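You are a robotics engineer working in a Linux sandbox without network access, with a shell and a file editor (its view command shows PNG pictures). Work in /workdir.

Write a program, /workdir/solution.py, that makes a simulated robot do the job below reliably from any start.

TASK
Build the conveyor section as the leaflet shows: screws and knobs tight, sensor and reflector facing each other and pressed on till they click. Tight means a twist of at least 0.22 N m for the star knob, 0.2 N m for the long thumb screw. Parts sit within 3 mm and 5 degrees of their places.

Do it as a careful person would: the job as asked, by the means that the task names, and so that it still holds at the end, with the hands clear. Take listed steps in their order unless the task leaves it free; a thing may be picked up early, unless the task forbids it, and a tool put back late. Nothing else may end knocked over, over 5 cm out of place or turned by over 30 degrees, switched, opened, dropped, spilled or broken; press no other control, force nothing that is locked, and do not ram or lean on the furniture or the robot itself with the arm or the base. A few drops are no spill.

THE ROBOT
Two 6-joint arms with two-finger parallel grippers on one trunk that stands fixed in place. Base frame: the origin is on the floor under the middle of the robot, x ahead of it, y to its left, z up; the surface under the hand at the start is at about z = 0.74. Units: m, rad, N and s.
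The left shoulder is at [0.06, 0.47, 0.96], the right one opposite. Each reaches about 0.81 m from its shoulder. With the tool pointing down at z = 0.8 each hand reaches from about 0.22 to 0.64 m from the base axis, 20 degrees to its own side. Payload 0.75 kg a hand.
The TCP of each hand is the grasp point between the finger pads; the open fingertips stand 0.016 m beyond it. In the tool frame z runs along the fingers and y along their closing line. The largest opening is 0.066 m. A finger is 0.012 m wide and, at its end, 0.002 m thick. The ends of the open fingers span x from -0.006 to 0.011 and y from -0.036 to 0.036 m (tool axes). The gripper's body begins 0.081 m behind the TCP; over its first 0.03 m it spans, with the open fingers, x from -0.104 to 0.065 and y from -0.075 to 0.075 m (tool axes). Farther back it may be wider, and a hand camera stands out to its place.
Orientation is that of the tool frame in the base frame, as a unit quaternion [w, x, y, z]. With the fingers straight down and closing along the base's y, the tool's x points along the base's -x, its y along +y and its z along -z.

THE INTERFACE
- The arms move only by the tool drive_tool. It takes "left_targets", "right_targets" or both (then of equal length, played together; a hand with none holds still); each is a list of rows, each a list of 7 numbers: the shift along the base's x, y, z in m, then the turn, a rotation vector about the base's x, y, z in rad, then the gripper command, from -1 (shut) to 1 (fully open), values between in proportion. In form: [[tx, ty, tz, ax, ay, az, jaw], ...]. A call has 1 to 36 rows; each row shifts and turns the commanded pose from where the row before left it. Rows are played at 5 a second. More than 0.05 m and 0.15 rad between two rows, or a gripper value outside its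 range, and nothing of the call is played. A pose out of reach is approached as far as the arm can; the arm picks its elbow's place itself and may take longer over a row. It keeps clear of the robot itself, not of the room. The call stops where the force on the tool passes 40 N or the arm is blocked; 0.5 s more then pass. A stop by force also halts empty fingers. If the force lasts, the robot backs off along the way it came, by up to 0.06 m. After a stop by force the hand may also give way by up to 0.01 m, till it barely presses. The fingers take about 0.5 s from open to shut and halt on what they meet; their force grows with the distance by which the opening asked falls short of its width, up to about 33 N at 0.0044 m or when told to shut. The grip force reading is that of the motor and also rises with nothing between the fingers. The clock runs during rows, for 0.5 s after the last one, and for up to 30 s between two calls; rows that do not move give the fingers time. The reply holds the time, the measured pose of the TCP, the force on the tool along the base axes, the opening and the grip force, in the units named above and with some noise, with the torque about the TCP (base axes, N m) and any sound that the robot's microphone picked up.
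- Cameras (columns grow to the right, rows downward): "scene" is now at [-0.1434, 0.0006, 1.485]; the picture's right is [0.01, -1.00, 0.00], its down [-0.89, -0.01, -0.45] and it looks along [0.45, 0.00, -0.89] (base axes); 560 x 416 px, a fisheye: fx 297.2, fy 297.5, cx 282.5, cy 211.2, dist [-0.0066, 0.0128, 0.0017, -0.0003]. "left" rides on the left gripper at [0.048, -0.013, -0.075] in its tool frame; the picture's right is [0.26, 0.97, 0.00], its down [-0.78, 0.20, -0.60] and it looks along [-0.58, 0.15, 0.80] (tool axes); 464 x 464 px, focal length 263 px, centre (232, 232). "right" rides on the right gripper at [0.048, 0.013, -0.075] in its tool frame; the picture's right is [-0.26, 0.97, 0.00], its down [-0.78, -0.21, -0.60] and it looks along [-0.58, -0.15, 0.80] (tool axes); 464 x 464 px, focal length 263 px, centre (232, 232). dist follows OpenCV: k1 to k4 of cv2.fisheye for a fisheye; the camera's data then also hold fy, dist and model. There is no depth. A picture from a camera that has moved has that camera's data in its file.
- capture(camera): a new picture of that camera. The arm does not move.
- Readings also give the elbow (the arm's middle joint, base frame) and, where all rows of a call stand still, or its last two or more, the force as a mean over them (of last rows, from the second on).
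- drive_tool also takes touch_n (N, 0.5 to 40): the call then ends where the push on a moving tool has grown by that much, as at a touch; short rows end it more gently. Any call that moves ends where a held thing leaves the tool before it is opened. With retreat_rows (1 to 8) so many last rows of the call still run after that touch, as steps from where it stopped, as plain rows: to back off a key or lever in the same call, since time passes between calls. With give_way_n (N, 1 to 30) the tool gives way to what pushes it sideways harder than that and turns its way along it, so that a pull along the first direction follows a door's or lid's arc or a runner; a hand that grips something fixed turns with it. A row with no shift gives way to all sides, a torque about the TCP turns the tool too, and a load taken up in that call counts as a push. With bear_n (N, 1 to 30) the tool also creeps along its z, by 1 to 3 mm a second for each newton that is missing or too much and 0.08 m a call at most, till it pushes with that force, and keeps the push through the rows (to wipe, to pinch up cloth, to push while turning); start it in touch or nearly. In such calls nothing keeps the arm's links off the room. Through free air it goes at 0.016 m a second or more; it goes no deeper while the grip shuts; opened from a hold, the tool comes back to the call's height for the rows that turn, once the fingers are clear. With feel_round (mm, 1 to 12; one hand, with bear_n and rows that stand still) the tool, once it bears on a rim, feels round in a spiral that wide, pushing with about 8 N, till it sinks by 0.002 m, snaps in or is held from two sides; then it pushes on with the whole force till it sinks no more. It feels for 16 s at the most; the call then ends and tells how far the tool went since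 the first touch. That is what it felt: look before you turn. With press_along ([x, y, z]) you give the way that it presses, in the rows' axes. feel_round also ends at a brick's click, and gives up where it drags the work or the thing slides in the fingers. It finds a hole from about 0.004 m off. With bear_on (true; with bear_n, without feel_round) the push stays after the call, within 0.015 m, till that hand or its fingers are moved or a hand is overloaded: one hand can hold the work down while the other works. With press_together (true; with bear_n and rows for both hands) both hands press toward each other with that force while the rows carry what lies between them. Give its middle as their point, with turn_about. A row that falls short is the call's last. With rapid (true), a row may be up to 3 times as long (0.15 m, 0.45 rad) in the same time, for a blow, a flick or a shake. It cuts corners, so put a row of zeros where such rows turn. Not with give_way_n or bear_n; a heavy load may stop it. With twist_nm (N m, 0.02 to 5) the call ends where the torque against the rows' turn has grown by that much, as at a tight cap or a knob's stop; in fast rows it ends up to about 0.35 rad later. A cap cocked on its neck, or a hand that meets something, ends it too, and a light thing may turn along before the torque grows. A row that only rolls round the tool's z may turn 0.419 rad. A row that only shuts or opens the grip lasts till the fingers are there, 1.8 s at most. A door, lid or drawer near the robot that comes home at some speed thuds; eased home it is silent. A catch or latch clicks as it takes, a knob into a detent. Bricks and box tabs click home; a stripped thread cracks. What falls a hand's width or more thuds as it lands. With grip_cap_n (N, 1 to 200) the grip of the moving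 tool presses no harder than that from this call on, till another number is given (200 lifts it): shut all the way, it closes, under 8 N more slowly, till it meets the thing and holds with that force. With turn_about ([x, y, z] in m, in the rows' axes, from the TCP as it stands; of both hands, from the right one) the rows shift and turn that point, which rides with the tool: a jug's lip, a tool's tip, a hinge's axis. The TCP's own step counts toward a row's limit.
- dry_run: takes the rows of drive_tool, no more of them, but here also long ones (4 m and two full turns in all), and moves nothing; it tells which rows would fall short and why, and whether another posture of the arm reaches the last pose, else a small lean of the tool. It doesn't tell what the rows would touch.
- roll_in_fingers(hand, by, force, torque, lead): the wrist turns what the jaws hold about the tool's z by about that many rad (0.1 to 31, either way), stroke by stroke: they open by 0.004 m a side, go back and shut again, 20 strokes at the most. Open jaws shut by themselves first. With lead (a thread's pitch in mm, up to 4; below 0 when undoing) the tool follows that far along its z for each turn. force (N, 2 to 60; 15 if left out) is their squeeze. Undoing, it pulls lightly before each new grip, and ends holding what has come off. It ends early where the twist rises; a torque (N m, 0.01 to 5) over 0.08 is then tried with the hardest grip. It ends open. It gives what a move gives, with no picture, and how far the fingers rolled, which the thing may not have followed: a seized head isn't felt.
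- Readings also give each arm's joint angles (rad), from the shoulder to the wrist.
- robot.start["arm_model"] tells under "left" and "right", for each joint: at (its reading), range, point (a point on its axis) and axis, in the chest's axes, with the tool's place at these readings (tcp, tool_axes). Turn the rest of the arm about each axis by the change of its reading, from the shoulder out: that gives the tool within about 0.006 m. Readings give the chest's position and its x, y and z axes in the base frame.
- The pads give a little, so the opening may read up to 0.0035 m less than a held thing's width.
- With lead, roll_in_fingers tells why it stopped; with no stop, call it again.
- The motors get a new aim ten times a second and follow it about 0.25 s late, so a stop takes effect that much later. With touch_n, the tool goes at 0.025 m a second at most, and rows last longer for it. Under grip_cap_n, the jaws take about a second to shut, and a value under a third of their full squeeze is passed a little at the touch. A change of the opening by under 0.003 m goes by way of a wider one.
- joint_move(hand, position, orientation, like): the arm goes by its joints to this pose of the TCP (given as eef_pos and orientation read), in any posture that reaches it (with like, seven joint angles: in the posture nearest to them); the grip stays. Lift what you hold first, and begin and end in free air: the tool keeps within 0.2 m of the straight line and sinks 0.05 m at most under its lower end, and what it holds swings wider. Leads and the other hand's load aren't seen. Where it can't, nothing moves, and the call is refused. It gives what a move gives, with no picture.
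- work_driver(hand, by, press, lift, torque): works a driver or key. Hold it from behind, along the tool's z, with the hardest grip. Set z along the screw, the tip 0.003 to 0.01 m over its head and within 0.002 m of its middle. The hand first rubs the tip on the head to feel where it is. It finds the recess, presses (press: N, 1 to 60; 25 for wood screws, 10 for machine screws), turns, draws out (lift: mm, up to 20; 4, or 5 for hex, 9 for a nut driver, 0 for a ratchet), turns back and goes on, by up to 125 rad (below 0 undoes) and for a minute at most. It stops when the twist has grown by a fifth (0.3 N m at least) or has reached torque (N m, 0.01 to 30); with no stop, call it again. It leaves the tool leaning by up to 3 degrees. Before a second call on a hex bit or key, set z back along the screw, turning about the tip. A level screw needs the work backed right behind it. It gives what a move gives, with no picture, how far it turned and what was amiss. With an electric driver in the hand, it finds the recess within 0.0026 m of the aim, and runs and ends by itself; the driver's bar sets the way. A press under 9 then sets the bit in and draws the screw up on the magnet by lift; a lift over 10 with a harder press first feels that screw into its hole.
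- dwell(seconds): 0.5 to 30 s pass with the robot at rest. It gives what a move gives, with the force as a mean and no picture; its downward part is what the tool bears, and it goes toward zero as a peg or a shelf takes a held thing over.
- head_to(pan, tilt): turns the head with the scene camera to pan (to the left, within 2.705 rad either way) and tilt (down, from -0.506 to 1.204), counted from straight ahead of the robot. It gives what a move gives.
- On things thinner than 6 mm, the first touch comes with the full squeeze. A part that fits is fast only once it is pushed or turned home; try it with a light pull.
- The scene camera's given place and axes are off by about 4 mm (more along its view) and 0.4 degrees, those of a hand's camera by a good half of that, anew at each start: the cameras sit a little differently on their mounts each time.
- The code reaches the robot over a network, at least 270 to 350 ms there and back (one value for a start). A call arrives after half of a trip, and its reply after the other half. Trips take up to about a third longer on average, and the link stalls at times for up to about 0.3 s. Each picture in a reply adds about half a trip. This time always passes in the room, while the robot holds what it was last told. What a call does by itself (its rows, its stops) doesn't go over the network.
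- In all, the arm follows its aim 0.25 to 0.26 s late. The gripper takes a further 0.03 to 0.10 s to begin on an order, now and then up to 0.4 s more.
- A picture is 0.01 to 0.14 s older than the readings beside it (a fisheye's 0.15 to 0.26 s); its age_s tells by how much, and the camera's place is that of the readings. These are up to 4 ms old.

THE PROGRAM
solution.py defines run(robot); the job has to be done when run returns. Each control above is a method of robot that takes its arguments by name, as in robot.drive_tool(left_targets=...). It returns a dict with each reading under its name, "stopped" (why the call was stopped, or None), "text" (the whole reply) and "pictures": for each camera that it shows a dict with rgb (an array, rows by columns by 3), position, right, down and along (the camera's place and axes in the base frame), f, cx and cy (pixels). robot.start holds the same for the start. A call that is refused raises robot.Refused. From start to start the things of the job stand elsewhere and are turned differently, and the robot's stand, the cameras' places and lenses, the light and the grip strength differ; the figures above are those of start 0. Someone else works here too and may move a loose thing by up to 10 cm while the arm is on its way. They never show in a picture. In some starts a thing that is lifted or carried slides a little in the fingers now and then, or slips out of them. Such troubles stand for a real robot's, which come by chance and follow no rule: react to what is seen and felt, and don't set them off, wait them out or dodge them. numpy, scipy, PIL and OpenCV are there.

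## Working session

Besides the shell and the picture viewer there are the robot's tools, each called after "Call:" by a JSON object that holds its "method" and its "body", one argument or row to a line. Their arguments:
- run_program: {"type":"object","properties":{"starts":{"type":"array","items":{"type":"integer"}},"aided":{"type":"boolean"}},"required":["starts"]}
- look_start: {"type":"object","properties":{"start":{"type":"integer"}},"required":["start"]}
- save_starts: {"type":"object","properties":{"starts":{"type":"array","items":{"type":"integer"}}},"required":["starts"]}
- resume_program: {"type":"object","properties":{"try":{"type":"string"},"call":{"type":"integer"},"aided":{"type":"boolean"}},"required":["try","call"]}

Start 0 reads:
t: 0.0
left_eef_pos: [0.3272, 0.1343, 1.0269]
left_orientation: [-0.007, 0.002, 1.0, 0.009]
left_wrist_force: [-0.3, 0.0, -0.1]
left_ft_torque: [-0.01, -0.03, 0.02]
left_gripper_width: 0.0661
left_finger_force: 0.0
left_joint angles: [0.899, 0.257, 0.0, 1.344, 0.0, 1.566, 0.894]
left_elbow: [0.1464, 0.3646, 1.2337]
right_eef_pos: [0.3246, -0.1385, 1.0598]
right_orientation: [-0.007, -0.002, 1.0, -0.008]
right_wrist_force: [-0.1, -0.3, -0.4]
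right_ft_torque: [0.0, 0.01, 0.01]
right_gripper_width: 0.0661
right_finger_force: 0.0
right_joint angles: [0.897, 0.241, 0.0, 1.255, 0.002, 1.667, 0.892]
right_elbow: [0.1402, -0.3705, 1.2364]
chest position: [0.0002, 0.0001, 0.9602]
chest axes: [[1.0, 0.0, 0.0], [0.0, 1.0, 0.0], [0.0, 0.0, 1.0]]
head pan, tilt: [0.009, 1.1]
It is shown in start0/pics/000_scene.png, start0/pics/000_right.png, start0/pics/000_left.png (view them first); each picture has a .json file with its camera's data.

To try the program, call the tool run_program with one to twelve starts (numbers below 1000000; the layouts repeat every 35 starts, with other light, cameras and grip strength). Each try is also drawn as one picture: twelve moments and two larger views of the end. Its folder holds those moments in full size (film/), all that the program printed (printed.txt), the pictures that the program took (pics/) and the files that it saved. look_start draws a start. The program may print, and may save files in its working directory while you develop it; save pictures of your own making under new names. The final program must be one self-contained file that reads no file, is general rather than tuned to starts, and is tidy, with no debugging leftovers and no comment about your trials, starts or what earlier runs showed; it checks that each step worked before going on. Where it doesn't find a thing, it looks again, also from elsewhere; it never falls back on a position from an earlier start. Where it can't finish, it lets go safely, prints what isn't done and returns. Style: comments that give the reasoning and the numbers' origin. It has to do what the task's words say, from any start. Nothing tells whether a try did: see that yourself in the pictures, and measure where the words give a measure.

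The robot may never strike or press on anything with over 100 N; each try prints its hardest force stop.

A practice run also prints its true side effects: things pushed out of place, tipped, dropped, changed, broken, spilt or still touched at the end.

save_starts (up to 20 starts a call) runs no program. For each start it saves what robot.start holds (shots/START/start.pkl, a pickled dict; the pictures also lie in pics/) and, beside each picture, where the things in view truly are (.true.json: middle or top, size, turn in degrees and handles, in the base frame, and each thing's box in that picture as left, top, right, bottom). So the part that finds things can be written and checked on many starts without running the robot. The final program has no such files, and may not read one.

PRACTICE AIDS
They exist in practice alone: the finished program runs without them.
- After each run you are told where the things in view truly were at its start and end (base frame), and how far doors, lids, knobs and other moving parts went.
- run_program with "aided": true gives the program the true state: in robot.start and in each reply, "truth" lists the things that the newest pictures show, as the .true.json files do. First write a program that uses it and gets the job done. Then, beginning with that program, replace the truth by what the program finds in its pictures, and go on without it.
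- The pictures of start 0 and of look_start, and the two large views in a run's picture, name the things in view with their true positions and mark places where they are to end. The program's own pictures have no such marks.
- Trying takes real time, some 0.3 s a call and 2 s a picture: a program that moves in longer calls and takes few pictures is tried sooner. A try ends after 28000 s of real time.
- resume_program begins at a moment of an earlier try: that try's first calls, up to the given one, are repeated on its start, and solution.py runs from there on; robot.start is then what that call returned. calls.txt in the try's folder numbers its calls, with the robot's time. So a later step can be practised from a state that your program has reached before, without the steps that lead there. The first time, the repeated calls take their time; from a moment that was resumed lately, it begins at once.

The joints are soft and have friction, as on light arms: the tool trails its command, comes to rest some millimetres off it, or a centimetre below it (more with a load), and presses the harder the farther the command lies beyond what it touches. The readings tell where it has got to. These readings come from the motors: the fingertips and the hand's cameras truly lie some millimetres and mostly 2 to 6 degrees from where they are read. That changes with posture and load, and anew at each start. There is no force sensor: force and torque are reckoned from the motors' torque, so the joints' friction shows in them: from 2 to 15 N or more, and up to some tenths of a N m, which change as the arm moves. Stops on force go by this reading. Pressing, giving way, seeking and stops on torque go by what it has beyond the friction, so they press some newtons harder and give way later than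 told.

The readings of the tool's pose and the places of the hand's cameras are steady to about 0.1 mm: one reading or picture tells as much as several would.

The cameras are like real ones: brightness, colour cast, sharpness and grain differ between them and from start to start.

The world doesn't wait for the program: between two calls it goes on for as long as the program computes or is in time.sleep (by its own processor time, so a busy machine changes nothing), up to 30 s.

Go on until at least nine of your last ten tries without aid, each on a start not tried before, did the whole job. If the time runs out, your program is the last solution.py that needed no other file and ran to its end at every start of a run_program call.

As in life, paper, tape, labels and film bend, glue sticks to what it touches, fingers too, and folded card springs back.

```bash
cd /workdir; ls -laR . | head -50; for f in start0/pics/*.json; do echo $f; cat $f; echo; done; nproc; free -g; python3 -c "import cv2, numpy, scipy; print(cv2.__version__, numpy.__version__, scipy.__version__)"
```

```text
.:
total 16
drwxr-xr-x  4 agent agent 4096 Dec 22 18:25 .
drwxr-xr-x 22 root  root  4096 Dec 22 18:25 ..
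drwxr-xr-x  2 agent agent 4096 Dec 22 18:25 pics
drwxr-xr-x  3 agent agent 4096 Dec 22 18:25 start0

./pics:
total 8
drwxr-xr-x 2 agent agent 4096 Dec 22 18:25 .
drwxr-xr-x 4 agent agent 4096 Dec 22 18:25 ..

./start0:
total 12
drwxr-xr-x 3 agent agent 4096 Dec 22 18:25 .
drwxr-xr-x 4 agent agent 4096 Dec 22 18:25 ..
drwxr-xr-x 2 agent agent 4096 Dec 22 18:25 pics

./start0/pics:
total 932
drwxr-xr-x 2 agent agent   4096 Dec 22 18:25 .
drwxr-xr-x 3 agent agent   4096 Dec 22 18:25 ..
-rw-r--r-- 1 agent agent    197 Jan  1  1970 000_left.json
-rw-r--r-- 1 agent agent 293390 Jan  1  1970 000_left.png
-rw-r--r-- 1 agent agent    199 Jan  1  1970 000_right.json
-rw-r--r-- 1 agent agent 308439 Jan  1  1970 000_right.png
-rw-r--r-- 1 agent agent    272 Jan  1  1970 000_scene.json
-rw-r--r-- 1 agent agent 327216 Jan  1  1970 000_scene.png
start0/pics/000_left.json
{"position": [0.2803, 0.1201, 1.1024], "right": [-0.2522, 0.9674, 0.0209], "down": [0.7848, 0.1919, 0.5893], "along": [0.5661, 0.165, -0.8076], "f": 262.6, "cx": 232.0, "cy": 232.0, "age_s": 0.036}
start0/pics/000_right.json
{"position": [0.2792, -0.1243, 1.1352], "right": [0.2514, 0.9677, -0.0187], "down": [0.785, -0.1925, 0.5888], "along": [0.5662, -0.1627, -0.808], "f": 262.6, "cx": 232.0, "cy": 232.0, "age_s": 0.035}
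start0/pics/000_scene.json
{"position": [-0.1434, 0.0006, 1.485], "right": [0.0084, -1.0, 0.0], "down": [-0.8911, -0.0075, -0.4538], "along": [0.4538, 0.0038, -0.8911], "f": 297.2, "cx": 282.5, "cy": 211.2, "fy": 297.5, "dist": [-0.0066, 0.0128, 0.0017, -0.0003], "model": "fisheye", "age_s": 0.231}
2
               total        used        free      shared  buff/cache   available
Mem:               3           0           3           0           0           3
Swap:              0           0           0
4.12.0 2.3.5 1.16.1
```

View /workdir/start0/pics/000_scene.png

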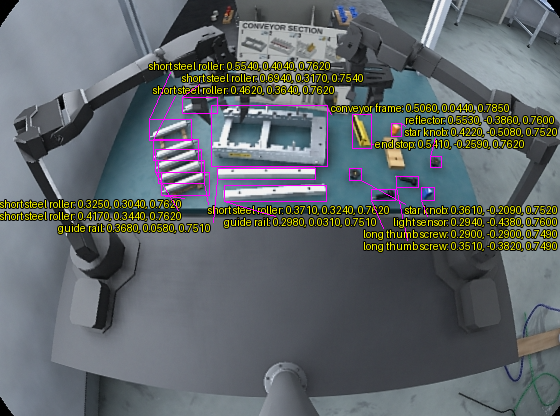

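View /workdir/start0/pics/000_right.png

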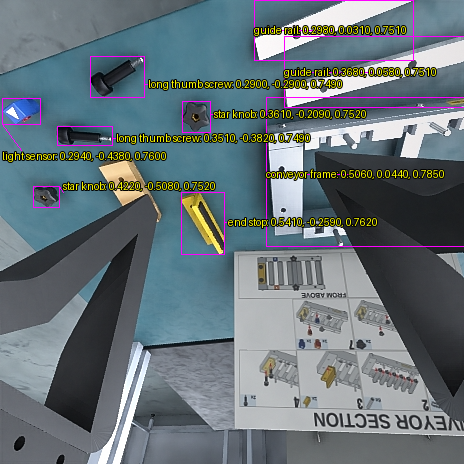

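View /workdir/start0/pics/000_left.png

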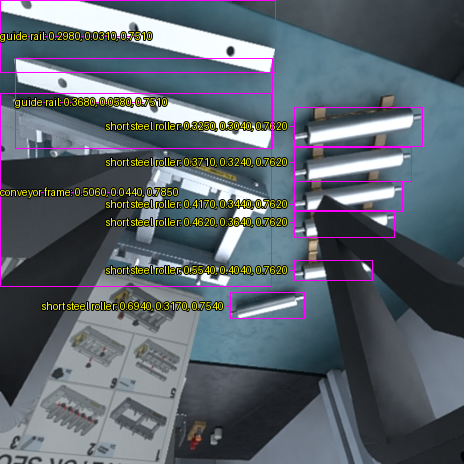

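Call:
{"method": "save_starts", "body": {
  "starts": [0,1,2,3,4,5,6,7,8,9,10,11,12,13,14,15,16,17,18,19]
}}

```text
shots/0: start.pkl, pics/000_scene.true.json, pics/000_right.true.json, pics/000_left.true.json
shots/1: start.pkl, pics/000_scene.true.json, pics/000_right.true.json, pics/000_left.true.json
shots/2: start.pkl, pics/000_scene.true.json, pics/000_right.true.json, pics/000_left.true.json
shots/3: start.pkl, pics/000_scene.true.json, pics/000_right.true.json, pics/000_left.true.json
shots/4: start.pkl, pics/000_scene.true.json, pics/000_right.true.json, pics/000_left.true.json
shots/5: start.pkl, pics/000_scene.true.json, pics/000_right.true.json, pics/000_left.true.json
shots/6: start.pkl, pics/000_scene.true.json, pics/000_right.true.json, pics/000_left.true.json
shots/7: start.pkl, pics/000_scene.true.json, pics/000_right.true.json, pics/000_left.true.json
shots/8: start.pkl, pics/000_scene.true.json, pics/000_right.true.json, pics/000_left.true.json
shots/9: start.pkl, pics/000_scene.true.json, pics/000_right.true.json, pics/000_left.true.json
shots/10: start.pkl, pics/000_scene.true.json, pics/000_right.true.json, pics/000_left.true.json
shots/11: start.pkl, pics/000_scene.true.json, pics/000_right.true.json, pics/000_left.true.json
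shots/12: start.pkl, pics/000_scene.true.json, pics/000_right.true.json, pics/000_left.true.json
shots/13: start.pkl, pics/000_scene.true.json, pics/000_right.true.json, pics/000_left.true.json
shots/14: start.pkl, pics/000_scene.true.json, pics/000_right.true.json, pics/000_left.true.json
shots/15: start.pkl, pics/000_scene.true.json, pics/000_right.true.json, pics/000_left.true.json
shots/16: start.pkl, pics/000_scene.true.json, pics/000_right.true.json, pics/000_left.true.json
shots/17: start.pkl, pics/000_scene.true.json, pics/000_right.true.json, pics/000_left.true.json
shots/18: start.pkl, pics/000_scene.true.json, pics/000_right.true.json, pics/000_left.true.json
shots/19: start.pkl, pics/000_scene.true.json, pics/000_right.true.json, pics/000_left.true.json
```

Call:
{"method": "look_start", "body": {
  "start": 1
}}

```text
t: 0.0
left_eef_pos: [0.3306, 0.1272, 1.0382]
left_orientation: [-0.007, 0.001, 1.0, 0.009]
left_wrist_force: [0.3, -0.2, 0.2]
left_ft_torque: [-0.01, 0.01, -0.01]
left_gripper_width: 0.066
left_finger_force: 0.1
left_joint angles: [0.902, 0.284, 0.0, 1.265, 0.0, 1.614, 0.899]
left_elbow: [0.1472, 0.3604, 1.2307]
right_eef_pos: [0.3128, -0.1637, 1.0523]
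right_orientation: [-0.007, -0.003, 1.0, -0.006]
right_wrist_force: [1.3, -0.1, -0.2]
right_ft_torque: [0.02, 0.04, 0.02]
right_gripper_width: 0.0662
right_finger_force: 0.0
right_joint angles: [0.88, 0.14, 0.0, 1.421, 0.003, 1.6, 0.873]
right_elbow: [0.1227, -0.3933, 1.2472]
chest position: [-0.0002, 0.0001, 0.96]
chest axes: [[1.0, 0.0004, 0.0], [-0.0004, 1.0, 0.0], [0.0, 0.0, 1.0]]
head pan, tilt: [-0.209, 0.712]
pictures: runs/002_start1/pics/000_scene.png, runs/002_start1/pics/000_right.png, runs/002_start1/pics/000_left.png
```

```bash
cd /workdir; ls -R shots/0 runs; cat shots/0/pics/000_scene.true.json; echo; python3 -c "
import pickle
s=pickle.load(open('shots/0/start.pkl','rb'))
for k,v in s.items():
    if k=='pictures':
        for c,p in v.items(): print(c,{a:(b if a!='rgb' else b.shape) for a,b in p.items()})
    else: print(k,':',v)
"
```

```text
runs:
002_start1

runs/002_start1:
pics

runs/002_start1/pics:
000_left.json
000_left.png
000_right.json
000_right.png
000_scene.json
000_scene.png

shots/0:
pics
start.pkl

shots/0/pics:
000_left.json
000_left.png
000_left.true.json
000_right.json
000_right.png
000_right.true.json
000_scene.json
000_scene.png
000_scene.true.json
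{"time_s": 0.0, "things": [{"name": "conveyor frame", "centre": [0.506, 0.044, 0.785], "size": [0.346, 0.176, 0.09], "yaw": -96.0, "tilt": 0, "foot_top_z": [0.74, 0.83], "box": [211, 105, 327, 166]}, {"name": "short steel roller", "centre": [0.325, 0.304, 0.762], "size": [0.156, 0.028, 0.028], "yaw": -67.0, "tilt": 3, "foot_top_z": [0.747, 0.777], "box": [161, 172, 209, 195]}, {"name": "short steel roller", "centre": [0.371, 0.324, 0.762], "size": [0.156, 0.028, 0.028], "yaw": -67.0, "tilt": 3, "foot_top_z": [0.747, 0.777], "box": [158, 160, 204, 183]}, {"name": "short steel roller", "centre": [0.417, 0.344, 0.762], "size": [0.156, 0.028, 0.028], "yaw": -67.0, "tilt": 3, "foot_top_z": [0.747, 0.777], "box": [155, 149, 201, 172]}, {"name": "short steel roller", "centre": [0.462, 0.364, 0.762], "size": [0.156, 0.028, 0.028], "yaw": -67.0, "tilt": 3, "foot_top_z": [0.747, 0.777], "box": [153, 139, 198, 160]}, {"name": "short steel roller", "centre": [0.694, 0.317, 0.754], "size": [0.156, 0.028, 0.028], "yaw": 123.0, "tilt": 0, "foot_top_z": [0.74, 0.768], "box": [182, 97, 217, 113]}, {"name": "short steel roller", "centre": [0.554, 0.404, 0.762], "size": [0.156, 0.028, 0.028], "yaw": -67.0, "tilt": 3, "foot_top_z": [0.747, 0.777], "box": [149, 119, 191, 140]}, {"name": "guide rail", "centre": [0.298, 0.031, 0.751], "size": [0.292, 0.022, 0.022], "yaw": 94.0, "tilt": 0, "foot_top_z": [0.74, 0.762], "box": [224, 185, 326, 201]}, {"name": "guide rail", "centre": [0.368, 0.058, 0.751], "size": [0.292, 0.022, 0.022], "yaw": -90.0, "tilt": 0, "foot_top_z": [0.74, 0.762], "box": [217, 168, 315, 179]}, {"name": "end stop", "centre": [0.541, -0.259, 0.762], "size": [0.04, 0.112, 0.044], "yaw": -83.0, "tilt": 0, "foot_top_z": [0.74, 0.784], "box": [352, 114, 371, 148]}, {"name": "star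 knob", "centre": [0.361, -0.209, 0.752], "size": [0.036, 0.036, 0.025], "yaw": -5.0, "tilt": 0, "foot_top_z": [0.74, 0.765], "box": [349, 168, 361, 180]}, {"name": "star knob", "centre": [0.422, -0.508, 0.752], "size": [0.036, 0.036, 0.025], "yaw": 144.0, "tilt": 0, "foot_top_z": [0.74, 0.765], "box": [430, 156, 441, 167]}, {"name": "long thumb screw", "centre": [0.29, -0.29, 0.749], "size": [0.026, 0.026, 0.071], "yaw": 13.0, "tilt": 82, "foot_top_z": [0.729, 0.77], "box": [371, 189, 395, 200]}, {"name": "long thumb screw", "centre": [0.351, -0.382, 0.749], "size": [0.026, 0.026, 0.071], "yaw": -19.0, "tilt": 82, "foot_top_z": [0.729, 0.77], "box": [396, 176, 418, 187]}, {"name": "light sensor", "centre": [0.294, -0.438, 0.76], "size": [0.024, 0.02, 0.04], "yaw": -78.0, "tilt": 0, "foot_top_z": [0.74, 0.78], "box": [421, 187, 434, 200]}, {"name": "reflector", "centre": [0.553, -0.386, 0.76], "size": [0.024, 0.02, 0.04], "yaw": 31.0, "tilt": 0, "foot_top_z": [0.74, 0.78], "box": [391, 123, 401, 136]}]}
stopped : None
text : t: 0.0
left_eef_pos: [0.3272, 0.1343, 1.0269]
left_orientation: [-0.007, 0.002, 1.0, 0.009]
left_wrist_force: [-0.3, 0.0, -0.1]
left_ft_torque: [-0.01, -0.03, 0.02]
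left_gripper_width: 0.0661
left_finger_force: 0.0
left_joint angles: [0.899, 0.257, 0.0, 1.344, 0.0, 1.566, 0.894]
left_elbow: [0.1464, 0.3646, 1.2337]
right_eef_pos: [0.3246, -0.1385, 1.0598]
right_orientation: [-0.007, -0.002, 1.0, -0.008]
right_wrist_force: [-0.1, -0.3, -0.4]
right_ft_torque: [0.0, 0.01, 0.01]
right_gripper_width: 0.0661
right_finger_force: 0.0
right_joint angles: [0.897, 0.241, 0.0, 1.255, 0.002, 1.667, 0.892]
right_elbow: [0.1402, -0.3705, 1.2364]
chest position: [0.0002, 0.0001, 0.9602]
chest axes: [[1.0, 0.0, 0.0], [0.0, 1.0, 0.0], [0.0, 0.0, 1.0]]
head pan, tilt: [0.009, 1.1]
t : 0.0
left_eef_pos : [0.3272, 0.1343, 1.0269]
left_orientation : [-0.007, 0.002, 1.0, 0.009]
left_wrist_force : [-0.3, 0.0, -0.1]
left_ft_torque : [-0.01, -0.03, 0.02]
left_gripper_width : 0.0661
left_finger_force : 0.0
left_joint angles : [0.899, 0.257, 0.0, 1.344, 0.0, 1.566, 0.894]
left_elbow : [0.1464, 0.3646, 1.2337]
right_eef_pos : [0.3246, -0.1385, 1.0598]
right_orientation : [-0.007, -0.002, 1.0, -0.008]
right_wrist_force : [-0.1, -0.3, -0.4]
right_ft_torque : [0.0, 0.01, 0.01]
right_gripper_width : 0.0661
right_finger_force : 0.0
right_joint angles : [0.897, 0.241, 0.0, 1.255, 0.002, 1.667, 0.892]
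right_elbow : [0.1402, -0.3705, 1.2364]
chest position : [0.0002, 0.0001, 0.9602]
chest axes : [[1.0, 0.0, 0.0], [0.0, 1.0, 0.0], [0.0, 0.0, 1.0]]
head pan, tilt : [0.009, 1.1]
scene {'position': array([-1.434e-01,  6.000e-04,  1.485e+00]), 'right': array([ 0.0084, -1.    ,  0.    ]), 'down': array([-0.8911, -0.0075, -0.4538]), 'along': array([ 0.4538,  0.0038, -0.8911]), 'f': 297.2, 'cx': 282.5, 'cy': 211.2, 'fy': 297.5, 'dist': array([-0.0066,  0.0128,  0.0017, -0.0003]), 'model': 'fisheye', 'age_s': 0.231, 'rgb': (416, 560, 3)}
right {'position': array([ 0.2792, -0.1243,  1.1352]), 'right': array([ 0.2514,  0.9677, -0.0187]), 'down': array([ 0.785 , -0.1925,  0.5888]), 'along': array([ 0.5662, -0.1627, -0.808 ]), 'f': 262.6, 'cx': 232.0, 'cy': 232.0, 'age_s': 0.035, 'rgb': (464, 464, 3)}
left {'position': array([0.2803, 0.1201, 1.1024]), 'right': array([-0.2522,  0.9674,  0.0209]), 'down': array([0.7848, 0.1919, 0.5893]), 'along': array([ 0.5661,  0.165 , -0.8076]), 'f': 262.6, 'cx': 232.0, 'cy': 232.0, 'age_s': 0.036, 'rgb': (464, 464, 3)}
arm_model : {'left': {'at': [0.89815, 0.25656, 0.0, 1.34303, 0.00087, 1.56556, 0.89291], 'range': [[-3.05433, 3.05433], [-1.81514, 1.22173], [0.0, 0.0], [0.03491, 3.10669], [-3.05433, 3.05433], [-1.8326, 2.19911], [-3.05433, 3.05433]], 'point': [[0.06, 0.47, -0.048], [0.06, 0.47, 0.0], [0.06, 0.47, 0.0], [0.1433, 0.3654, 0.2751], [0.2679, 0.2091, 0.2693], [0.3302, 0.1309, 0.2664], [0.3286, 0.1327, 0.1617]], 'axis': [[0.0, 0.0, -1.0], [0.7821, 0.6231, 0.0], [0.0, 0.0, 0.0], [0.7821, 0.6231, 0.0], [-0.6228, 0.7818, 0.0288], [0.7821, 0.6231, -0.0008], [0.0153, -0.0178, 0.9997]], 'slides': [False, False, False, False, False, False, False], 'tcp': [0.3272, 0.1344, 0.0668], 'tool_axes': [[-0.9999, 0.0042, 0.0146], [0.0045, 0.9998, 0.0178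], [-0.0145, 0.0178, -0.9997]]}, 'right': {'at': [0.8964, 0.24086, 0.0, 1.25576, 0.00209, 1.66679, 0.89186], 'range': [[-3.05433, 3.05433], [-1.81514, 1.22173], [0.0, 0.0], [0.03491, 3.10669], [-3.05433, 3.05433], [-1.8326, 2.19911], [-3.05433, 3.05433]], 'point': [[0.06, -0.47, -0.0481], [0.06, -0.47, 0.0], [0.06, -0.47, 0.0], [0.1408, -0.3689, 0.2771], [0.2653, -0.2131, 0.292], [0.3276, -0.1353, 0.2994], [0.326, -0.1369, 0.1947]], 'axis': [[0.0, 0.0, 1.0], [-0.7811, 0.6244, 0.0], [0.0, 0.0, 0.0], [-0.7811, 0.6244, 0.0], [0.6227, 0.7789, 0.0742], [-0.7812, 0.6243, 0.0021], [-0.0152, -0.0157, -0.9998]], 'slides': [False, False, False, False, False, False, False], 'tcp': [0.3246, -0.1384, 0.0997], 'tool_axes': [[-0.9999, -0.0038, 0.0145], [-0.004, 0.9999, -0.0156], [-0.0144, -0.0157, -0.9998]]}}
```

View /workdir/runs/002_start1/pics/000_scene.png

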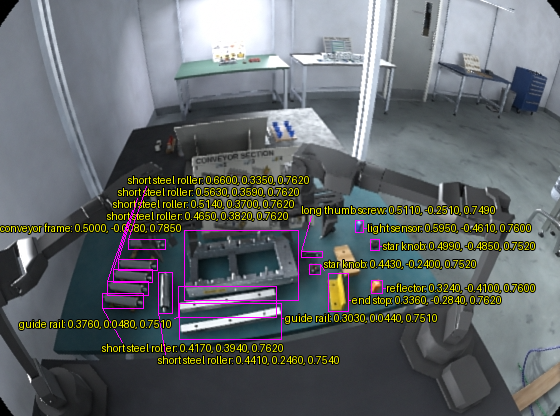

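Call:
{"method": "save_starts", "body": {
  "starts": [20,21,22,23,24,25,26,27,28,29,30,31,32,33,34]
}}

```text
shots/20: start.pkl, pics/000_scene.true.json, pics/000_right.true.json, pics/000_left.true.json
shots/21: start.pkl, pics/000_scene.true.json, pics/000_right.true.json, pics/000_left.true.json
shots/22: start.pkl, pics/000_scene.true.json, pics/000_right.true.json, pics/000_left.true.json
shots/23: start.pkl, pics/000_scene.true.json, pics/000_right.true.json, pics/000_left.true.json
shots/24: start.pkl, pics/000_scene.true.json, pics/000_right.true.json, pics/000_left.true.json
shots/25: start.pkl, pics/000_scene.true.json, pics/000_right.true.json, pics/000_left.true.json
shots/26: start.pkl, pics/000_scene.true.json, pics/000_right.true.json, pics/000_left.true.json
shots/27: start.pkl, pics/000_scene.true.json, pics/000_right.true.json, pics/000_left.true.json
shots/28: start.pkl, pics/000_scene.true.json, pics/000_right.true.json, pics/000_left.true.json
shots/29: start.pkl, pics/000_scene.true.json, pics/000_right.true.json, pics/000_left.true.json
shots/30: start.pkl, pics/000_scene.true.json, pics/000_right.true.json, pics/000_left.true.json
shots/31: start.pkl, pics/000_scene.true.json, pics/000_right.true.json, pics/000_left.true.json
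shots/32: start.pkl, pics/000_scene.true.json, pics/000_right.true.json, pics/000_left.true.json
shots/33: start.pkl, pics/000_scene.true.json, pics/000_right.true.json, pics/000_left.true.json
shots/34: start.pkl, pics/000_scene.true.json, pics/000_right.true.json, pics/000_left.true.json
```

```bash
cd /workdir; mkdir -p dev; cat > dev/summ.py <<'E'
import json,sys,pickle
for s in range(35):
    th={}
    L=[]
    for c in ['scene','left','right']:
        for t in json.load(open(f'shots/{s}/pics/000_{c}.true.json'))['things']:
            k=(t['name'],tuple(t['centre']))
            if k not in th: th[k]=t
    st=pickle.load(open(f'shots/{s}/start.pkl','rb'))
    print('---',s,st['head pan, tilt'],st['chest position'],st['left_eef_pos'],st['right_eef_pos'])
    for k in sorted(th):
        t=th[k]
        print('  ',t['name'],t['centre'],t['size'],t['yaw'],t['tilt'],{a:b for a,b in t.items() if a not in('name','centre','size','yaw','tilt','box','foot_top_z')} or '')
E
python3 dev/summ.py | head -130
```

```text
--- 0 [0.009, 1.1] [0.0002, 0.0001, 0.9602] [0.3272, 0.1343, 1.0269] [0.3246, -0.1385, 1.0598]
   conveyor frame [0.506, 0.044, 0.785] [0.346, 0.176, 0.09] -96.0 0 
   end stop [0.541, -0.259, 0.762] [0.04, 0.112, 0.044] -83.0 0 
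   guide rail [0.298, 0.031, 0.751] [0.292, 0.022, 0.022] 94.0 0 
   guide rail [0.368, 0.058, 0.751] [0.292, 0.022, 0.022] -90.0 0 
   light sensor [0.294, -0.438, 0.76] [0.024, 0.02, 0.04] -78.0 0 
   long thumb screw [0.29, -0.29, 0.749] [0.026, 0.026, 0.071] 13.0 82 
   long thumb screw [0.351, -0.382, 0.749] [0.026, 0.026, 0.071] -19.0 82 
   reflector [0.553, -0.386, 0.76] [0.024, 0.02, 0.04] 31.0 0 
   short steel roller [0.325, 0.304, 0.762] [0.156, 0.028, 0.028] -67.0 3 
   short steel roller [0.371, 0.324, 0.762] [0.156, 0.028, 0.028] -67.0 3 
   short steel roller [0.417, 0.344, 0.762] [0.156, 0.028, 0.028] -67.0 3 
   short steel roller [0.462, 0.364, 0.762] [0.156, 0.028, 0.028] -67.0 3 
   short steel roller [0.554, 0.404, 0.762] [0.156, 0.028, 0.028] -67.0 3 
   short steel roller [0.694, 0.317, 0.754] [0.156, 0.028, 0.028] 123.0 0 
   star knob [0.361, -0.209, 0.752] [0.036, 0.036, 0.025] -5.0 0 
   star knob [0.422, -0.508, 0.752] [0.036, 0.036, 0.025] 144.0 0 
--- 1 [-0.209, 0.712] [-0.0002, 0.0001, 0.96] [0.3306, 0.1272, 1.0382] [0.3128, -0.1637, 1.0523]
   conveyor frame [0.5, -0.008, 0.785] [0.346, 0.176, 0.09] -90.0 0 
   end stop [0.336, -0.284, 0.762] [0.04, 0.112, 0.044] 77.0 0 
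   guide rail [0.303, 0.044, 0.751] [0.292, 0.022, 0.022] -87.0 0 
   guide rail [0.376, 0.048, 0.751] [0.292, 0.022, 0.022] 91.0 0 
   light sensor [0.595, -0.461, 0.76] [0.024, 0.02, 0.04] 125.0 0 
   long thumb screw [0.511, -0.251, 0.749] [0.026, 0.026, 0.071] 167.0 82 
   long thumb screw [0.597, -0.336, 0.75] [0.026, 0.026, 0.071] 26.0 82 
   reflector [0.324, -0.41, 0.76] [0.024, 0.02, 0.04] -9.0 0 
   short steel roller [0.417, 0.394, 0.762] [0.156, 0.028, 0.028] -104.0 3 
   short steel roller [0.441, 0.246, 0.754] [0.156, 0.028, 0.028] 2.0 0 
   short steel roller [0.465, 0.382, 0.762] [0.156, 0.028, 0.028] -104.0 3 
   short steel roller [0.514, 0.37, 0.762] [0.156, 0.028, 0.028] -104.0 3 
   short steel roller [0.563, 0.359, 0.762] [0.156, 0.028, 0.028] -104.0 3 
   short steel roller [0.66, 0.335, 0.762] [0.156, 0.028, 0.028] -104.0 3 
   star knob [0.443, -0.24, 0.752] [0.036, 0.036, 0.025] 116.0 0 
   star knob [0.499, -0.485, 0.752] [0.036, 0.036, 0.025] -4.0 0 
--- 2 [-0.042, 1.059] [-0.0, 0.0, 0.9599] [0.3159, 0.1604, 1.0851] [0.3456, -0.0652, 0.9684]
   conveyor frame [0.519, 0.178, 0.785] [0.346, 0.176, 0.09] -91.0 0 
   end stop [0.412, -0.355, 0.762] [0.04, 0.112, 0.044] 89.0 0 
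   guide rail [0.325, 0.172, 0.751] [0.292, 0.022, 0.022] -93.0 0 
   guide rail [0.38, 0.198, 0.751] [0.292, 0.022, 0.022] 93.0 0 
   light sensor [0.313, -0.071, 0.76] [0.024, 0.02, 0.04] 115.0 0 
   long thumb screw [0.567, -0.107, 0.749] [0.026, 0.026, 0.071] 52.0 82 
   long thumb screw [0.637, -0.214, 0.749] [0.026, 0.026, 0.071] 149.0 82 
   reflector [0.287, -0.22, 0.76] [0.024, 0.02, 0.04] 93.0 0 
   short steel roller [0.318, 0.487, 0.762] [0.156, 0.028, 0.028] -94.0 3 
   short steel roller [0.368, 0.483, 0.762] [0.156, 0.028, 0.028] -94.0 3 
   short steel roller [0.418, 0.479, 0.762] [0.156, 0.028, 0.028] -94.0 3 
   short steel roller [0.468, 0.476, 0.762] [0.156, 0.028, 0.028] -94.0 3 
   short steel roller [0.518, 0.472, 0.762] [0.156, 0.028, 0.028] -94.0 3 
   short steel roller [0.568, 0.468, 0.762] [0.156, 0.028, 0.028] -94.0 3 
   star knob [0.373, -0.068, 0.752] [0.036, 0.036, 0.025] -172.0 0 
   star knob [0.523, -0.34, 0.752] [0.036, 0.036, 0.025] -164.0 0 
--- 3 [0.175, 0.742] [0.0001, -0.0001, 0.9601] [0.3637, 0.2058, 1.0292] [0.2684, -0.1064, 1.065]
   conveyor frame [0.504, 0.14, 0.785] [0.346, 0.176, 0.09] -92.0 0 
   end stop [0.562, -0.238, 0.762] [0.04, 0.112, 0.044] 6.0 0 
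   guide rail [0.291, 0.254, 0.751] [0.292, 0.022, 0.022] -91.0 0 
   guide rail [0.341, 0.065, 0.751] [0.292, 0.022, 0.022] -87.0 0 
   light sensor [0.281, -0.028, 0.76] [0.024, 0.02, 0.04] -180.0 0 
   long thumb screw [0.308, -0.246, 0.75] [0.026, 0.026, 0.071] -104.0 82 
   long thumb screw [0.442, -0.156, 0.749] [0.026, 0.026, 0.071] -142.0 82 
   reflector [0.322, -0.349, 0.76] [0.024, 0.02, 0.04] -122.0 0 
   short steel roller [0.37, 0.48, 0.762] [0.156, 0.028, 0.028] -104.0 3 
   short steel roller [0.418, 0.468, 0.762] [0.156, 0.028, 0.028] -104.0 3 
   short steel roller [0.467, 0.455, 0.762] [0.156, 0.028, 0.028] -104.0 3 
   short steel roller [0.515, 0.443, 0.762] [0.156, 0.028, 0.028] -104.0 3 
   short steel roller [0.564, 0.431, 0.762] [0.156, 0.028, 0.028] -104.0 3 
   short steel roller [0.612, 0.418, 0.762] [0.156, 0.028, 0.028] -104.0 3 
   star knob [0.372, -0.178, 0.752] [0.036, 0.036, 0.025] -98.0 0 
   star knob [0.499, -0.336, 0.752] [0.036, 0.036, 0.025] -4.0 0 
--- 4 [-0.202, 1.173] [-0.0003, -0.0001, 0.9603] [0.3213, 0.1477, 1.0183] [0.3932, -0.1355, 0.9689]
   conveyor frame [0.502, 0.082, 0.785] [0.346, 0.176, 0.09] -90.0 0 
   end stop [0.5, -0.193, 0.762] [0.04, 0.112, 0.044] 113.0 0 
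   guide rail [0.27, 0.135, 0.751] [0.292, 0.022, 0.022] -91.0 0 
   guide rail [0.36, 0.11, 0.751] [0.292, 0.022, 0.022] -93.0 0 
   light sensor [0.308, -0.215, 0.76] [0.024, 0.02, 0.04] -98.0 0 
   long thumb screw [0.363, -0.266, 0.75] [0.026, 0.026, 0.071] 105.0 82 
   long thumb screw [0.531, -0.293, 0.749] [0.026, 0.026, 0.071] 25.0 82 
   reflector [0.363, -0.4, 0.76] [0.024, 0.02, 0.04] -178.0 0 
   short steel roller [0.365, 0.442, 0.762] [0.156, 0.028, 0.028] -104.0 3 
   short steel roller [0.413, 0.429, 0.762] [0.156, 0.028, 0.028] -104.0 3 
   short steel roller [0.462, 0.417, 0.762] [0.156, 0.028, 0.028] -104.0 3 
   short steel roller [0.51, 0.405, 0.762] [0.156, 0.028, 0.028] -104.0 3 
   short steel roller [0.559, 0.393, 0.762] [0.156, 0.028, 0.028] -104.0 3 
   short steel roller [0.607, 0.38, 0.762] [0.156, 0.028, 0.028] -104.0 3 
   star knob [0.328, -0.483, 0.752] [0.036, 0.036, 0.025] -78.0 0 
   star knob [0.365, -0.155, 0.752] [0.036, 0.036, 0.025] -20.0 0 
--- 5 [-0.471, 1.157] [-0.0001, 0.0, 0.9599] [0.2809, 0.0694, 1.0603] [0.4563, -0.3544, 1.0002]
   conveyor frame [0.518, -0.087, 0.785] [0.346, 0.176, 0.09] -98.0 0 
   end stop [0.595, -0.467, 0.762] [0.04, 0.112, 0.044] 52.0 0 
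   guide rail [0.299, -0.095, 0.751] [0.292, 0.022, 0.022] -86.0 0 
   guide rail [0.354, -0.016, 0.751] [0.292, 0.022, 0.022] -88.0 0 
   light sensor [0.304, -0.403, 0.76] [0.024, 0.02, 0.04] 49.0 0 
   long thumb screw [0.343, -0.296, 0.749] [0.026, 0.026, 0.071] 46.0 82 
   long thumb screw [0.557, -0.315, 0.75] [0.026, 0.026, 0.071] 71.0 82 
   reflector [0.356, -0.193, 0.76] [0.024, 0.02, 0.04] -69.0 0 
   short steel roller [0.43, 0.209, 0.762] [0.156, 0.028, 0.028] -67.0 3 
   short steel roller [0.476, 0.229, 0.762] [0.156, 0.028, 0.028] -67.0 3 
   short steel roller [0.522, 0.248, 0.762] [0.156, 0.028, 0.028] -67.0 3 
   short steel roller [0.568, 0.268, 0.762] [0.156, 0.028, 0.028] -67.0 3 
   short steel roller [0.614, 0.287, 0.762] [0.156, 0.028, 0.028] -67.0 3 
   short steel roller [0.66, 0.307, 0.762] [0.156, 0.028, 0.028] -67.0 3 
   star knob [0.34, -0.521, 0.752] [0.036, 0.036, 0.025] 130.0 0 
   star knob [0.462, -0.571, 0.752] [0.036, 0.036, 0.025] -63.0 0 
--- 6 [0.012, 0.838] [0.0, 0.0001, 0.96] [0.3444, 0.2379, 1.0531] [0.335, -0.11, 1.0024]
   conveyor frame [0.537, 0.129, 0.785] [0.346, 0.176, 0.09] -85.0 0 
   end stop [0.459, -0.134, 0.762] [0.04, 0.112, 0.044] -84.0 0 
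   guide rail [0.301, 0.165, 0.751] [0.292, 0.022, 0.022] 84.0 0 
   guide rail [0.377, 0.163, 0.751] [0.292, 0.022, 0.022] 88.0 0 
   light sensor [0.487, -0.374, 0.76] [0.024, 0.02, 0.04] 86.0 0 
   long thumb screw [0.317, -0.346, 0.749] [0.026, 0.026, 0.071] -145.0 82 
   long thumb screw [0.324, -0.036, 0.75] [0.026, 0.026, 0.071] -84.0 82 
   reflector [0.441, -0.198, 0.76] [0.024, 0.02, 0.04] 92.0 0 
   short steel roller [0.303, 0.458, 0.762] [0.156, 0.028, 0.028] -95.0 3 
   short steel roller [0.353, 0.454, 0.762] [0.156, 0.028, 0.028] -95.0 3 
   short steel roller [0.403, 0.45, 0.762] [0.156, 0.028, 0.028] -95.0 3 
   short steel roller [0.453, 0.446, 0.762] [0.156, 0.028, 0.028] -95.0 3 
   short steel roller [0.503, 0.442, 0.762] [0.156, 0.028, 0.028] -95.0 3 
   short steel roller [0.727, 0.402, 0.754] [0.156, 0.028, 0.028] 48.0 0 
   star knob [0.3, -0.099, 0.752] [0.036, 0.036, 0.025] 92.0 0 
   star knob [0.597, -0.157, 0.752] [0.036, 0.036, 0.025] 31.0 0 
--- 7 [0.023, 0.632] [-0.0001, -0.0, 0.9602] [0.3205, 0.1509, 1.054] [0.329, -0.1265, 1.0195]
   conveyor frame [0.569, 0.083, 0.785] [0.346, 0.176, 0.09] 89.0 0 
   end stop [0.378, -0.387, 0.762] [0.04, 0.112, 0.044] 175.0 0 
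   guide rail [0.338, 0.05, 0.751] [0.292, 0.022, 0.022] -93.0 0 
   guide rail [0.423, 0.071, 0.751] [0.292, 0.022, 0.022] -88.0 0 
   light sensor [0.555, -0.391, 0.76] [0.024, 0.02, 0.04] 10.0 0 
   long thumb screw [0.372, -0.276, 0.749] [0.026, 0.026, 0.071] -175.0 82 
   long thumb screw [0.474, -0.202, 0.749] [0.026, 0.026, 0.071] -176.0 82 
   reflector [0.626, -0.321, 0.76] [0.024, 0.02, 0.04] 3.0 0 
   short steel roller [0.44, 0.404, 0.762] [0.156, 0.028, 0.028] -101.0 3 
   short steel roller [0.489, 0.394, 0.762] [0.156, 0.028, 0.028] -101.0 3 Traceback (most recent call last):
  File "/workdir/dev/summ.py", line 13, in <module>
    print('  ',t['name'],t['centre'],t['size'],t['yaw'],t['tilt'],{a:b for a,b in t.items() if a not in('name','centre','size','yaw','tilt','box','foot_top_z')} or '')
    ~~~~~^^^^^^^^^^^^^^^^^^^^^^^^^^^^^^^^^^^^^^^^^^^^^^^^^^^^^^^^^^^^^^^^^^^^^^^^^^^^^^^^^^^^^^^^^^^^^^^^^^^^^^^^^^^^^^^^^^^^^^^^^^^^^^^^^^^^^^^^^^^^^^^^^^^^^^^^^^^^^^
BrokenPipeError: [Errno 32] Broken pipe
```

```bash
cd /workdir; cat > dev/summ2.py <<'E'
import json,sys,pickle,numpy as np
import cv2
ims=[]
for s in range(35):
    th={}
    for c in ['scene','left','right']:
        for t in json.load(open(f'shots/{s}/pics/000_{c}.true.json'))['things']:
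            k=(t['name'],tuple(t['centre']))
            if k not in th: th[k]=t
    from collections import Counter
    cn=Counter(k[0] for k in th)
    fr=[t for t in th.values() if t['name']=='conveyor frame'][0]
    loose=[(t['centre'],t['yaw']) for t in th.values() if 'roller' in t['name'] and t['centre'][2]<0.758]
    odd=[(t['name'],t['tilt'],t['centre'][2]) for t in th.values() if t['name'] in('star knob','light sensor','reflector','end stop','guide rail') and t['tilt']>2]
    print(s,fr['centre'],fr['yaw'],fr['size'],len(th),loose,odd,[k for k in cn if k not in('star knob','light sensor','reflector','end stop','guide rail','short steel roller','conveyor frame','long thumb screw')])
E
python3 dev/summ2.py
python3 - <<'E'
import cv2,numpy as np
ims=[cv2.imread(f'/workdir/shots/{s}/pics/000_scene.png') for s in range(12)]
m=np.vstack([np.hstack(ims[i*3:i*3+3]) for i in range(4)])
cv2.imwrite('/workdir/dev/m.png',m)
E
```

```text
0 [0.506, 0.044, 0.785] -96.0 [0.346, 0.176, 0.09] 16 [([0.694, 0.317, 0.754], 123.0)] [] []
1 [0.5, -0.008, 0.785] -90.0 [0.346, 0.176, 0.09] 16 [([0.441, 0.246, 0.754], 2.0)] [] []
2 [0.519, 0.178, 0.785] -91.0 [0.346, 0.176, 0.09] 16 [] [] []
3 [0.504, 0.14, 0.785] -92.0 [0.346, 0.176, 0.09] 16 [] [] []
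4 [0.502, 0.082, 0.785] -90.0 [0.346, 0.176, 0.09] 16 [] [] []
5 [0.518, -0.087, 0.785] -98.0 [0.346, 0.176, 0.09] 16 [] [] []
6 [0.537, 0.129, 0.785] -85.0 [0.346, 0.176, 0.09] 16 [([0.727, 0.402, 0.754], 48.0)] [] []
7 [0.569, 0.083, 0.785] 89.0 [0.346, 0.176, 0.09] 16 [] [] []
8 [0.537, 0.126, 0.785] -90.0 [0.346, 0.176, 0.09] 16 [([0.75, 0.4, 0.754], 76.0)] [] []
9 [0.524, 0.086, 0.785] -87.0 [0.346, 0.176, 0.09] 16 [] [] []
10 [0.551, -0.052, 0.785] -88.0 [0.346, 0.176, 0.09] 16 [] [] []
11 [0.499, 0.145, 0.785] -94.0 [0.346, 0.176, 0.09] 16 [([0.697, 0.482, 0.754], -72.0)] [] []
12 [0.586, 0.138, 0.785] -86.0 [0.346, 0.176, 0.09] 16 [([0.722, 0.455, 0.754], 136.0)] [] []
13 [0.518, 0.086, 0.785] -84.0 [0.346, 0.176, 0.09] 16 [([0.656, 0.45, 0.754], 99.0)] [] []
14 [0.512, 0.197, 0.785] -90.0 [0.346, 0.176, 0.09] 16 [([0.702, 0.463, 0.754], -40.0), ([0.527, 0.404, 0.754], 2.0)] [] []
15 [0.518, 0.104, 0.785] -91.0 [0.346, 0.176, 0.09] 16 [] [] []
16 [0.543, -0.11, 0.785] -88.0 [0.346, 0.176, 0.09] 16 [] [] []
17 [0.547, 0.078, 0.785] -89.0 [0.346, 0.176, 0.09] 16 [([0.697, 0.402, 0.754], 94.0), ([0.415, 0.238, 0.754], 90.0)] [] []
18 [0.533, 0.141, 0.785] -96.0 [0.346, 0.176, 0.09] 16 [([0.726, 0.44, 0.754], -83.0)] [] []
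19 [0.531, -0.04, 0.785] -92.0 [0.346, 0.176, 0.09] 16 [] [] []
20 [0.584, -0.032, 0.785] -88.0 [0.346, 0.176, 0.09] 16 [] [] []
21 [0.536, 0.098, 0.785] -85.0 [0.346, 0.176, 0.09] 16 [([0.726, 0.443, 0.754], -106.0)] [] []
22 [0.451, -0.03, 0.785] -85.0 [0.346, 0.176, 0.09] 16 [] [] []
23 [0.525, 0.133, 0.785] -94.0 [0.346, 0.176, 0.09] 16 [([0.269, 0.413, 0.754], 88.0), ([0.715, 0.421, 0.754], -97.0)] [] []
24 [0.511, 0.13, 0.785] -90.0 [0.346, 0.176, 0.09] 16 [([0.747, 0.402, 0.754], -103.0)] [] []
25 [0.536, -0.097, 0.785] -95.0 [0.346, 0.176, 0.09] 16 [([0.498, 0.183, 0.754], -39.0)] [] []
26 [0.521, 0.103, 0.785] -88.0 [0.346, 0.176, 0.09] 16 [([0.373, 0.323, 0.754], -7.0)] [] []
27 [0.529, 0.079, 0.785] -88.0 [0.346, 0.176, 0.09] 16 [] [] []
28 [0.515, 0.206, 0.785] -92.0 [0.346, 0.176, 0.09] 16 [] [] []
29 [0.556, -0.074, 0.785] -97.0 [0.346, 0.176, 0.09] 16 [] [] []
30 [0.527, 0.129, 0.785] -79.0 [0.346, 0.176, 0.09] 16 [] [] []
31 [0.512, 0.147, 0.785] -90.0 [0.346, 0.176, 0.09] 16 [] [] []
32 [0.522, 0.17, 0.785] -87.0 [0.346, 0.176, 0.09] 16 [([0.748, 0.455, 0.754], 110.0)] [] []
33 [0.538, 0.075, 0.785] -90.0 [0.346, 0.176, 0.09] 16 [([0.475, 0.303, 0.754], -7.0)] [] []
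34 [0.539, 0.089, 0.785] -92.0 [0.346, 0.176, 0.09] 16 [] [] []
```

View /workdir/dev/m.png

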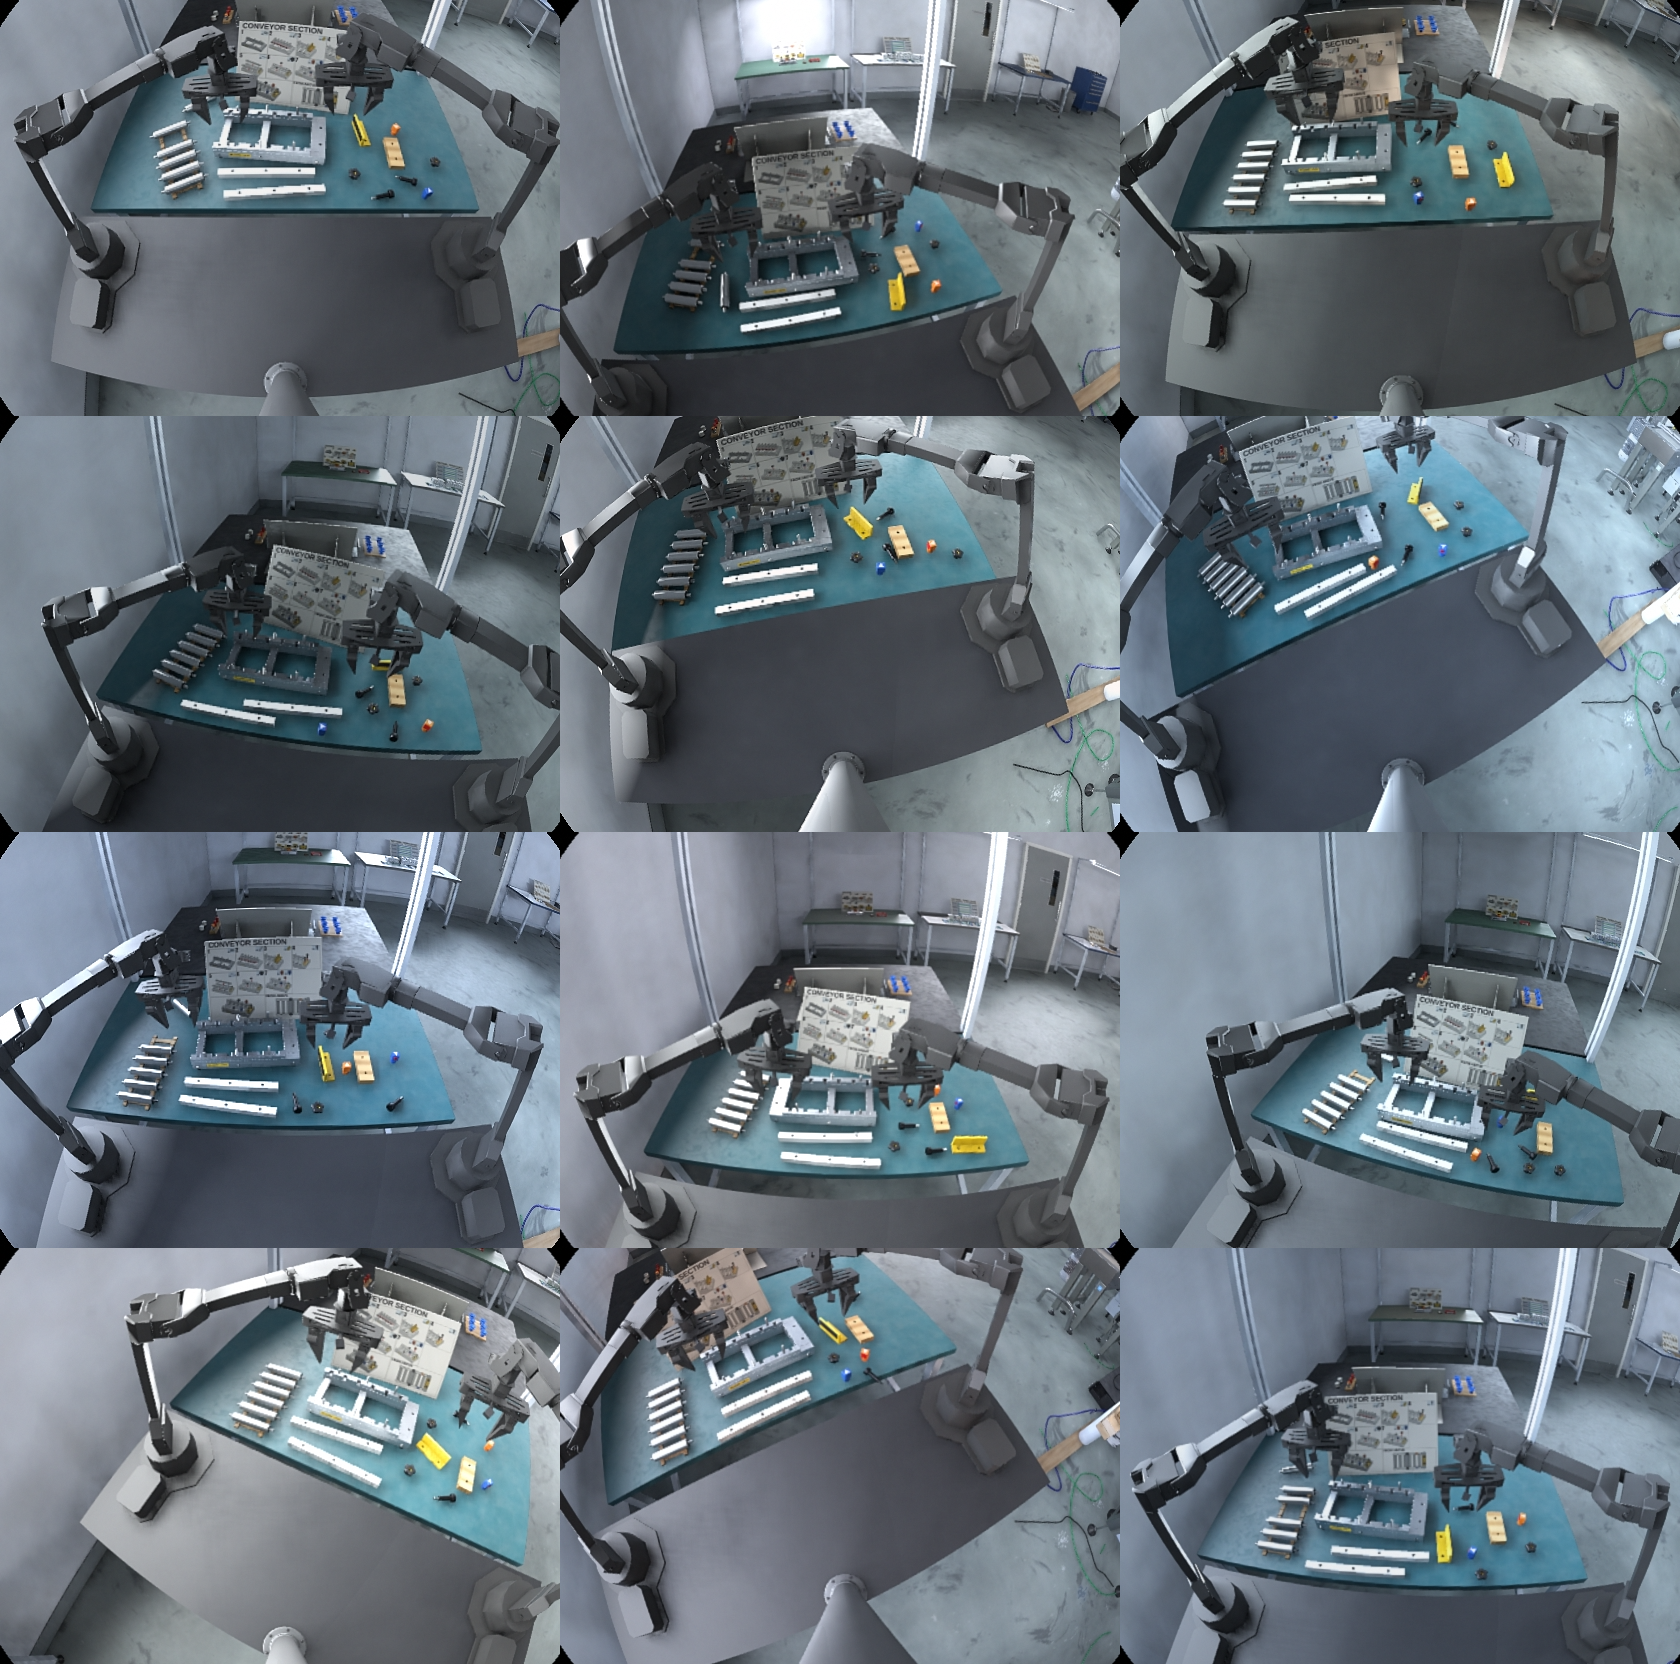

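```bash
cd /workdir; cat > dev/base.py <<'E'
import numpy as np, cv2, pickle, os, math
from scipy.spatial.transform import Rotation as Rot
np.set_printoptions(precision=4, suppress=True, linewidth=160)
def qR(q): return Rot.from_quat([q[1],q[2],q[3],q[0]]).as_matrix()
def rv(v): return Rot.from_rotvec(v).as_matrix()
def Rz(a): return rv([0,0,a])
DOWN=np.diag([-1.,1,-1])
class B:
    def __init__(s,robot):
        s.r=robot; s.last=robot.start; s.jaw={'left':1.,'right':1.}; s.log=[]
    def pose(s,h): return np.array(s.last[h+'_eef_pos']), qR(s.last[h+'_orientation'])
    def move(s,h,p,R,jaw=None,step=0.04,rstep=0.13,tail=0,**kw):
        p0,R0=s.pose(h)
        if jaw is not None: s.jaw[h]=jaw
        d=np.array(p)-p0; w=Rot.from_matrix(R@R0.T).as_rotvec()
        n=max(1,int(np.ceil(max(np.linalg.norm(d)/step,np.linalg.norm(w)/rstep))))
        rows=[[*(d/n),*(w/n),s.jaw[h]]]*n+[[0]*6+[s.jaw[h]]]*tail
        for i in range(0,len(rows),36):
            s.last=s.r.drive_tool(**{h+'_targets':[list(map(float,r)) for r in rows[i:i+36]]},**kw)
            if s.last['stopped']: print('STOP',s.last['stopped']); break
        p1,R1=s.pose(h)
        print(h,'move',np.array(p),'err',(p1-p)*1000,np.degrees(Rot.from_matrix(R1@R.T).as_rotvec()),'F',s.last[h+'_wrist_force'],'pics',list(s.last.get('pictures',{})))
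        return s.last
    def cap(s,c):
        o=s.r.capture(camera=c); s.log.append(o); return o
    def save(s,name='log.pkl'):
        pickle.dump(s.log,open(name,'wb'))
E
cat > dev/e1.py <<'E'
def run(robot):
    b=B(robot)
    print(os.getcwd(), os.listdir('.'), os.path.exists('/workdir/dev'))
    print(robot.start['truth'])
    b.move('right',[0.35,-0.4,1.05],DOWN)
    print(b.last['text'], b.last.keys())
    for p,t in [([0.50,0.12,1.0],40),([0.58,0.12,0.99],40),([0.58,0.0,0.99],40),([0.58,0.12,0.92],40),([0.58,0.0,0.92],40)]:
        b.move('left',p,rv([0,-np.radians(t),0])@DOWN)
        o=b.cap('left')
    print(o['text'],o.keys())
    b.move('left',[0.45,0.1,0.95],DOWN)
    b.cap('left')
    for p in [[0.47,0.14,0.90],[0.47,0.04,0.90],[0.47,-0.06,0.90]]:
        b.move('left',p,rv([0,np.radians(15),0])@DOWN)
        b.cap('left')
    b.move('left',[0.35,0.4,1.05],DOWN)
    robot.head_to(pan=0.0,tilt=0.85)
    b.cap('scene')
    b.save()
E
cat dev/base.py dev/e1.py > solution.py
```

```text
(no output)
```

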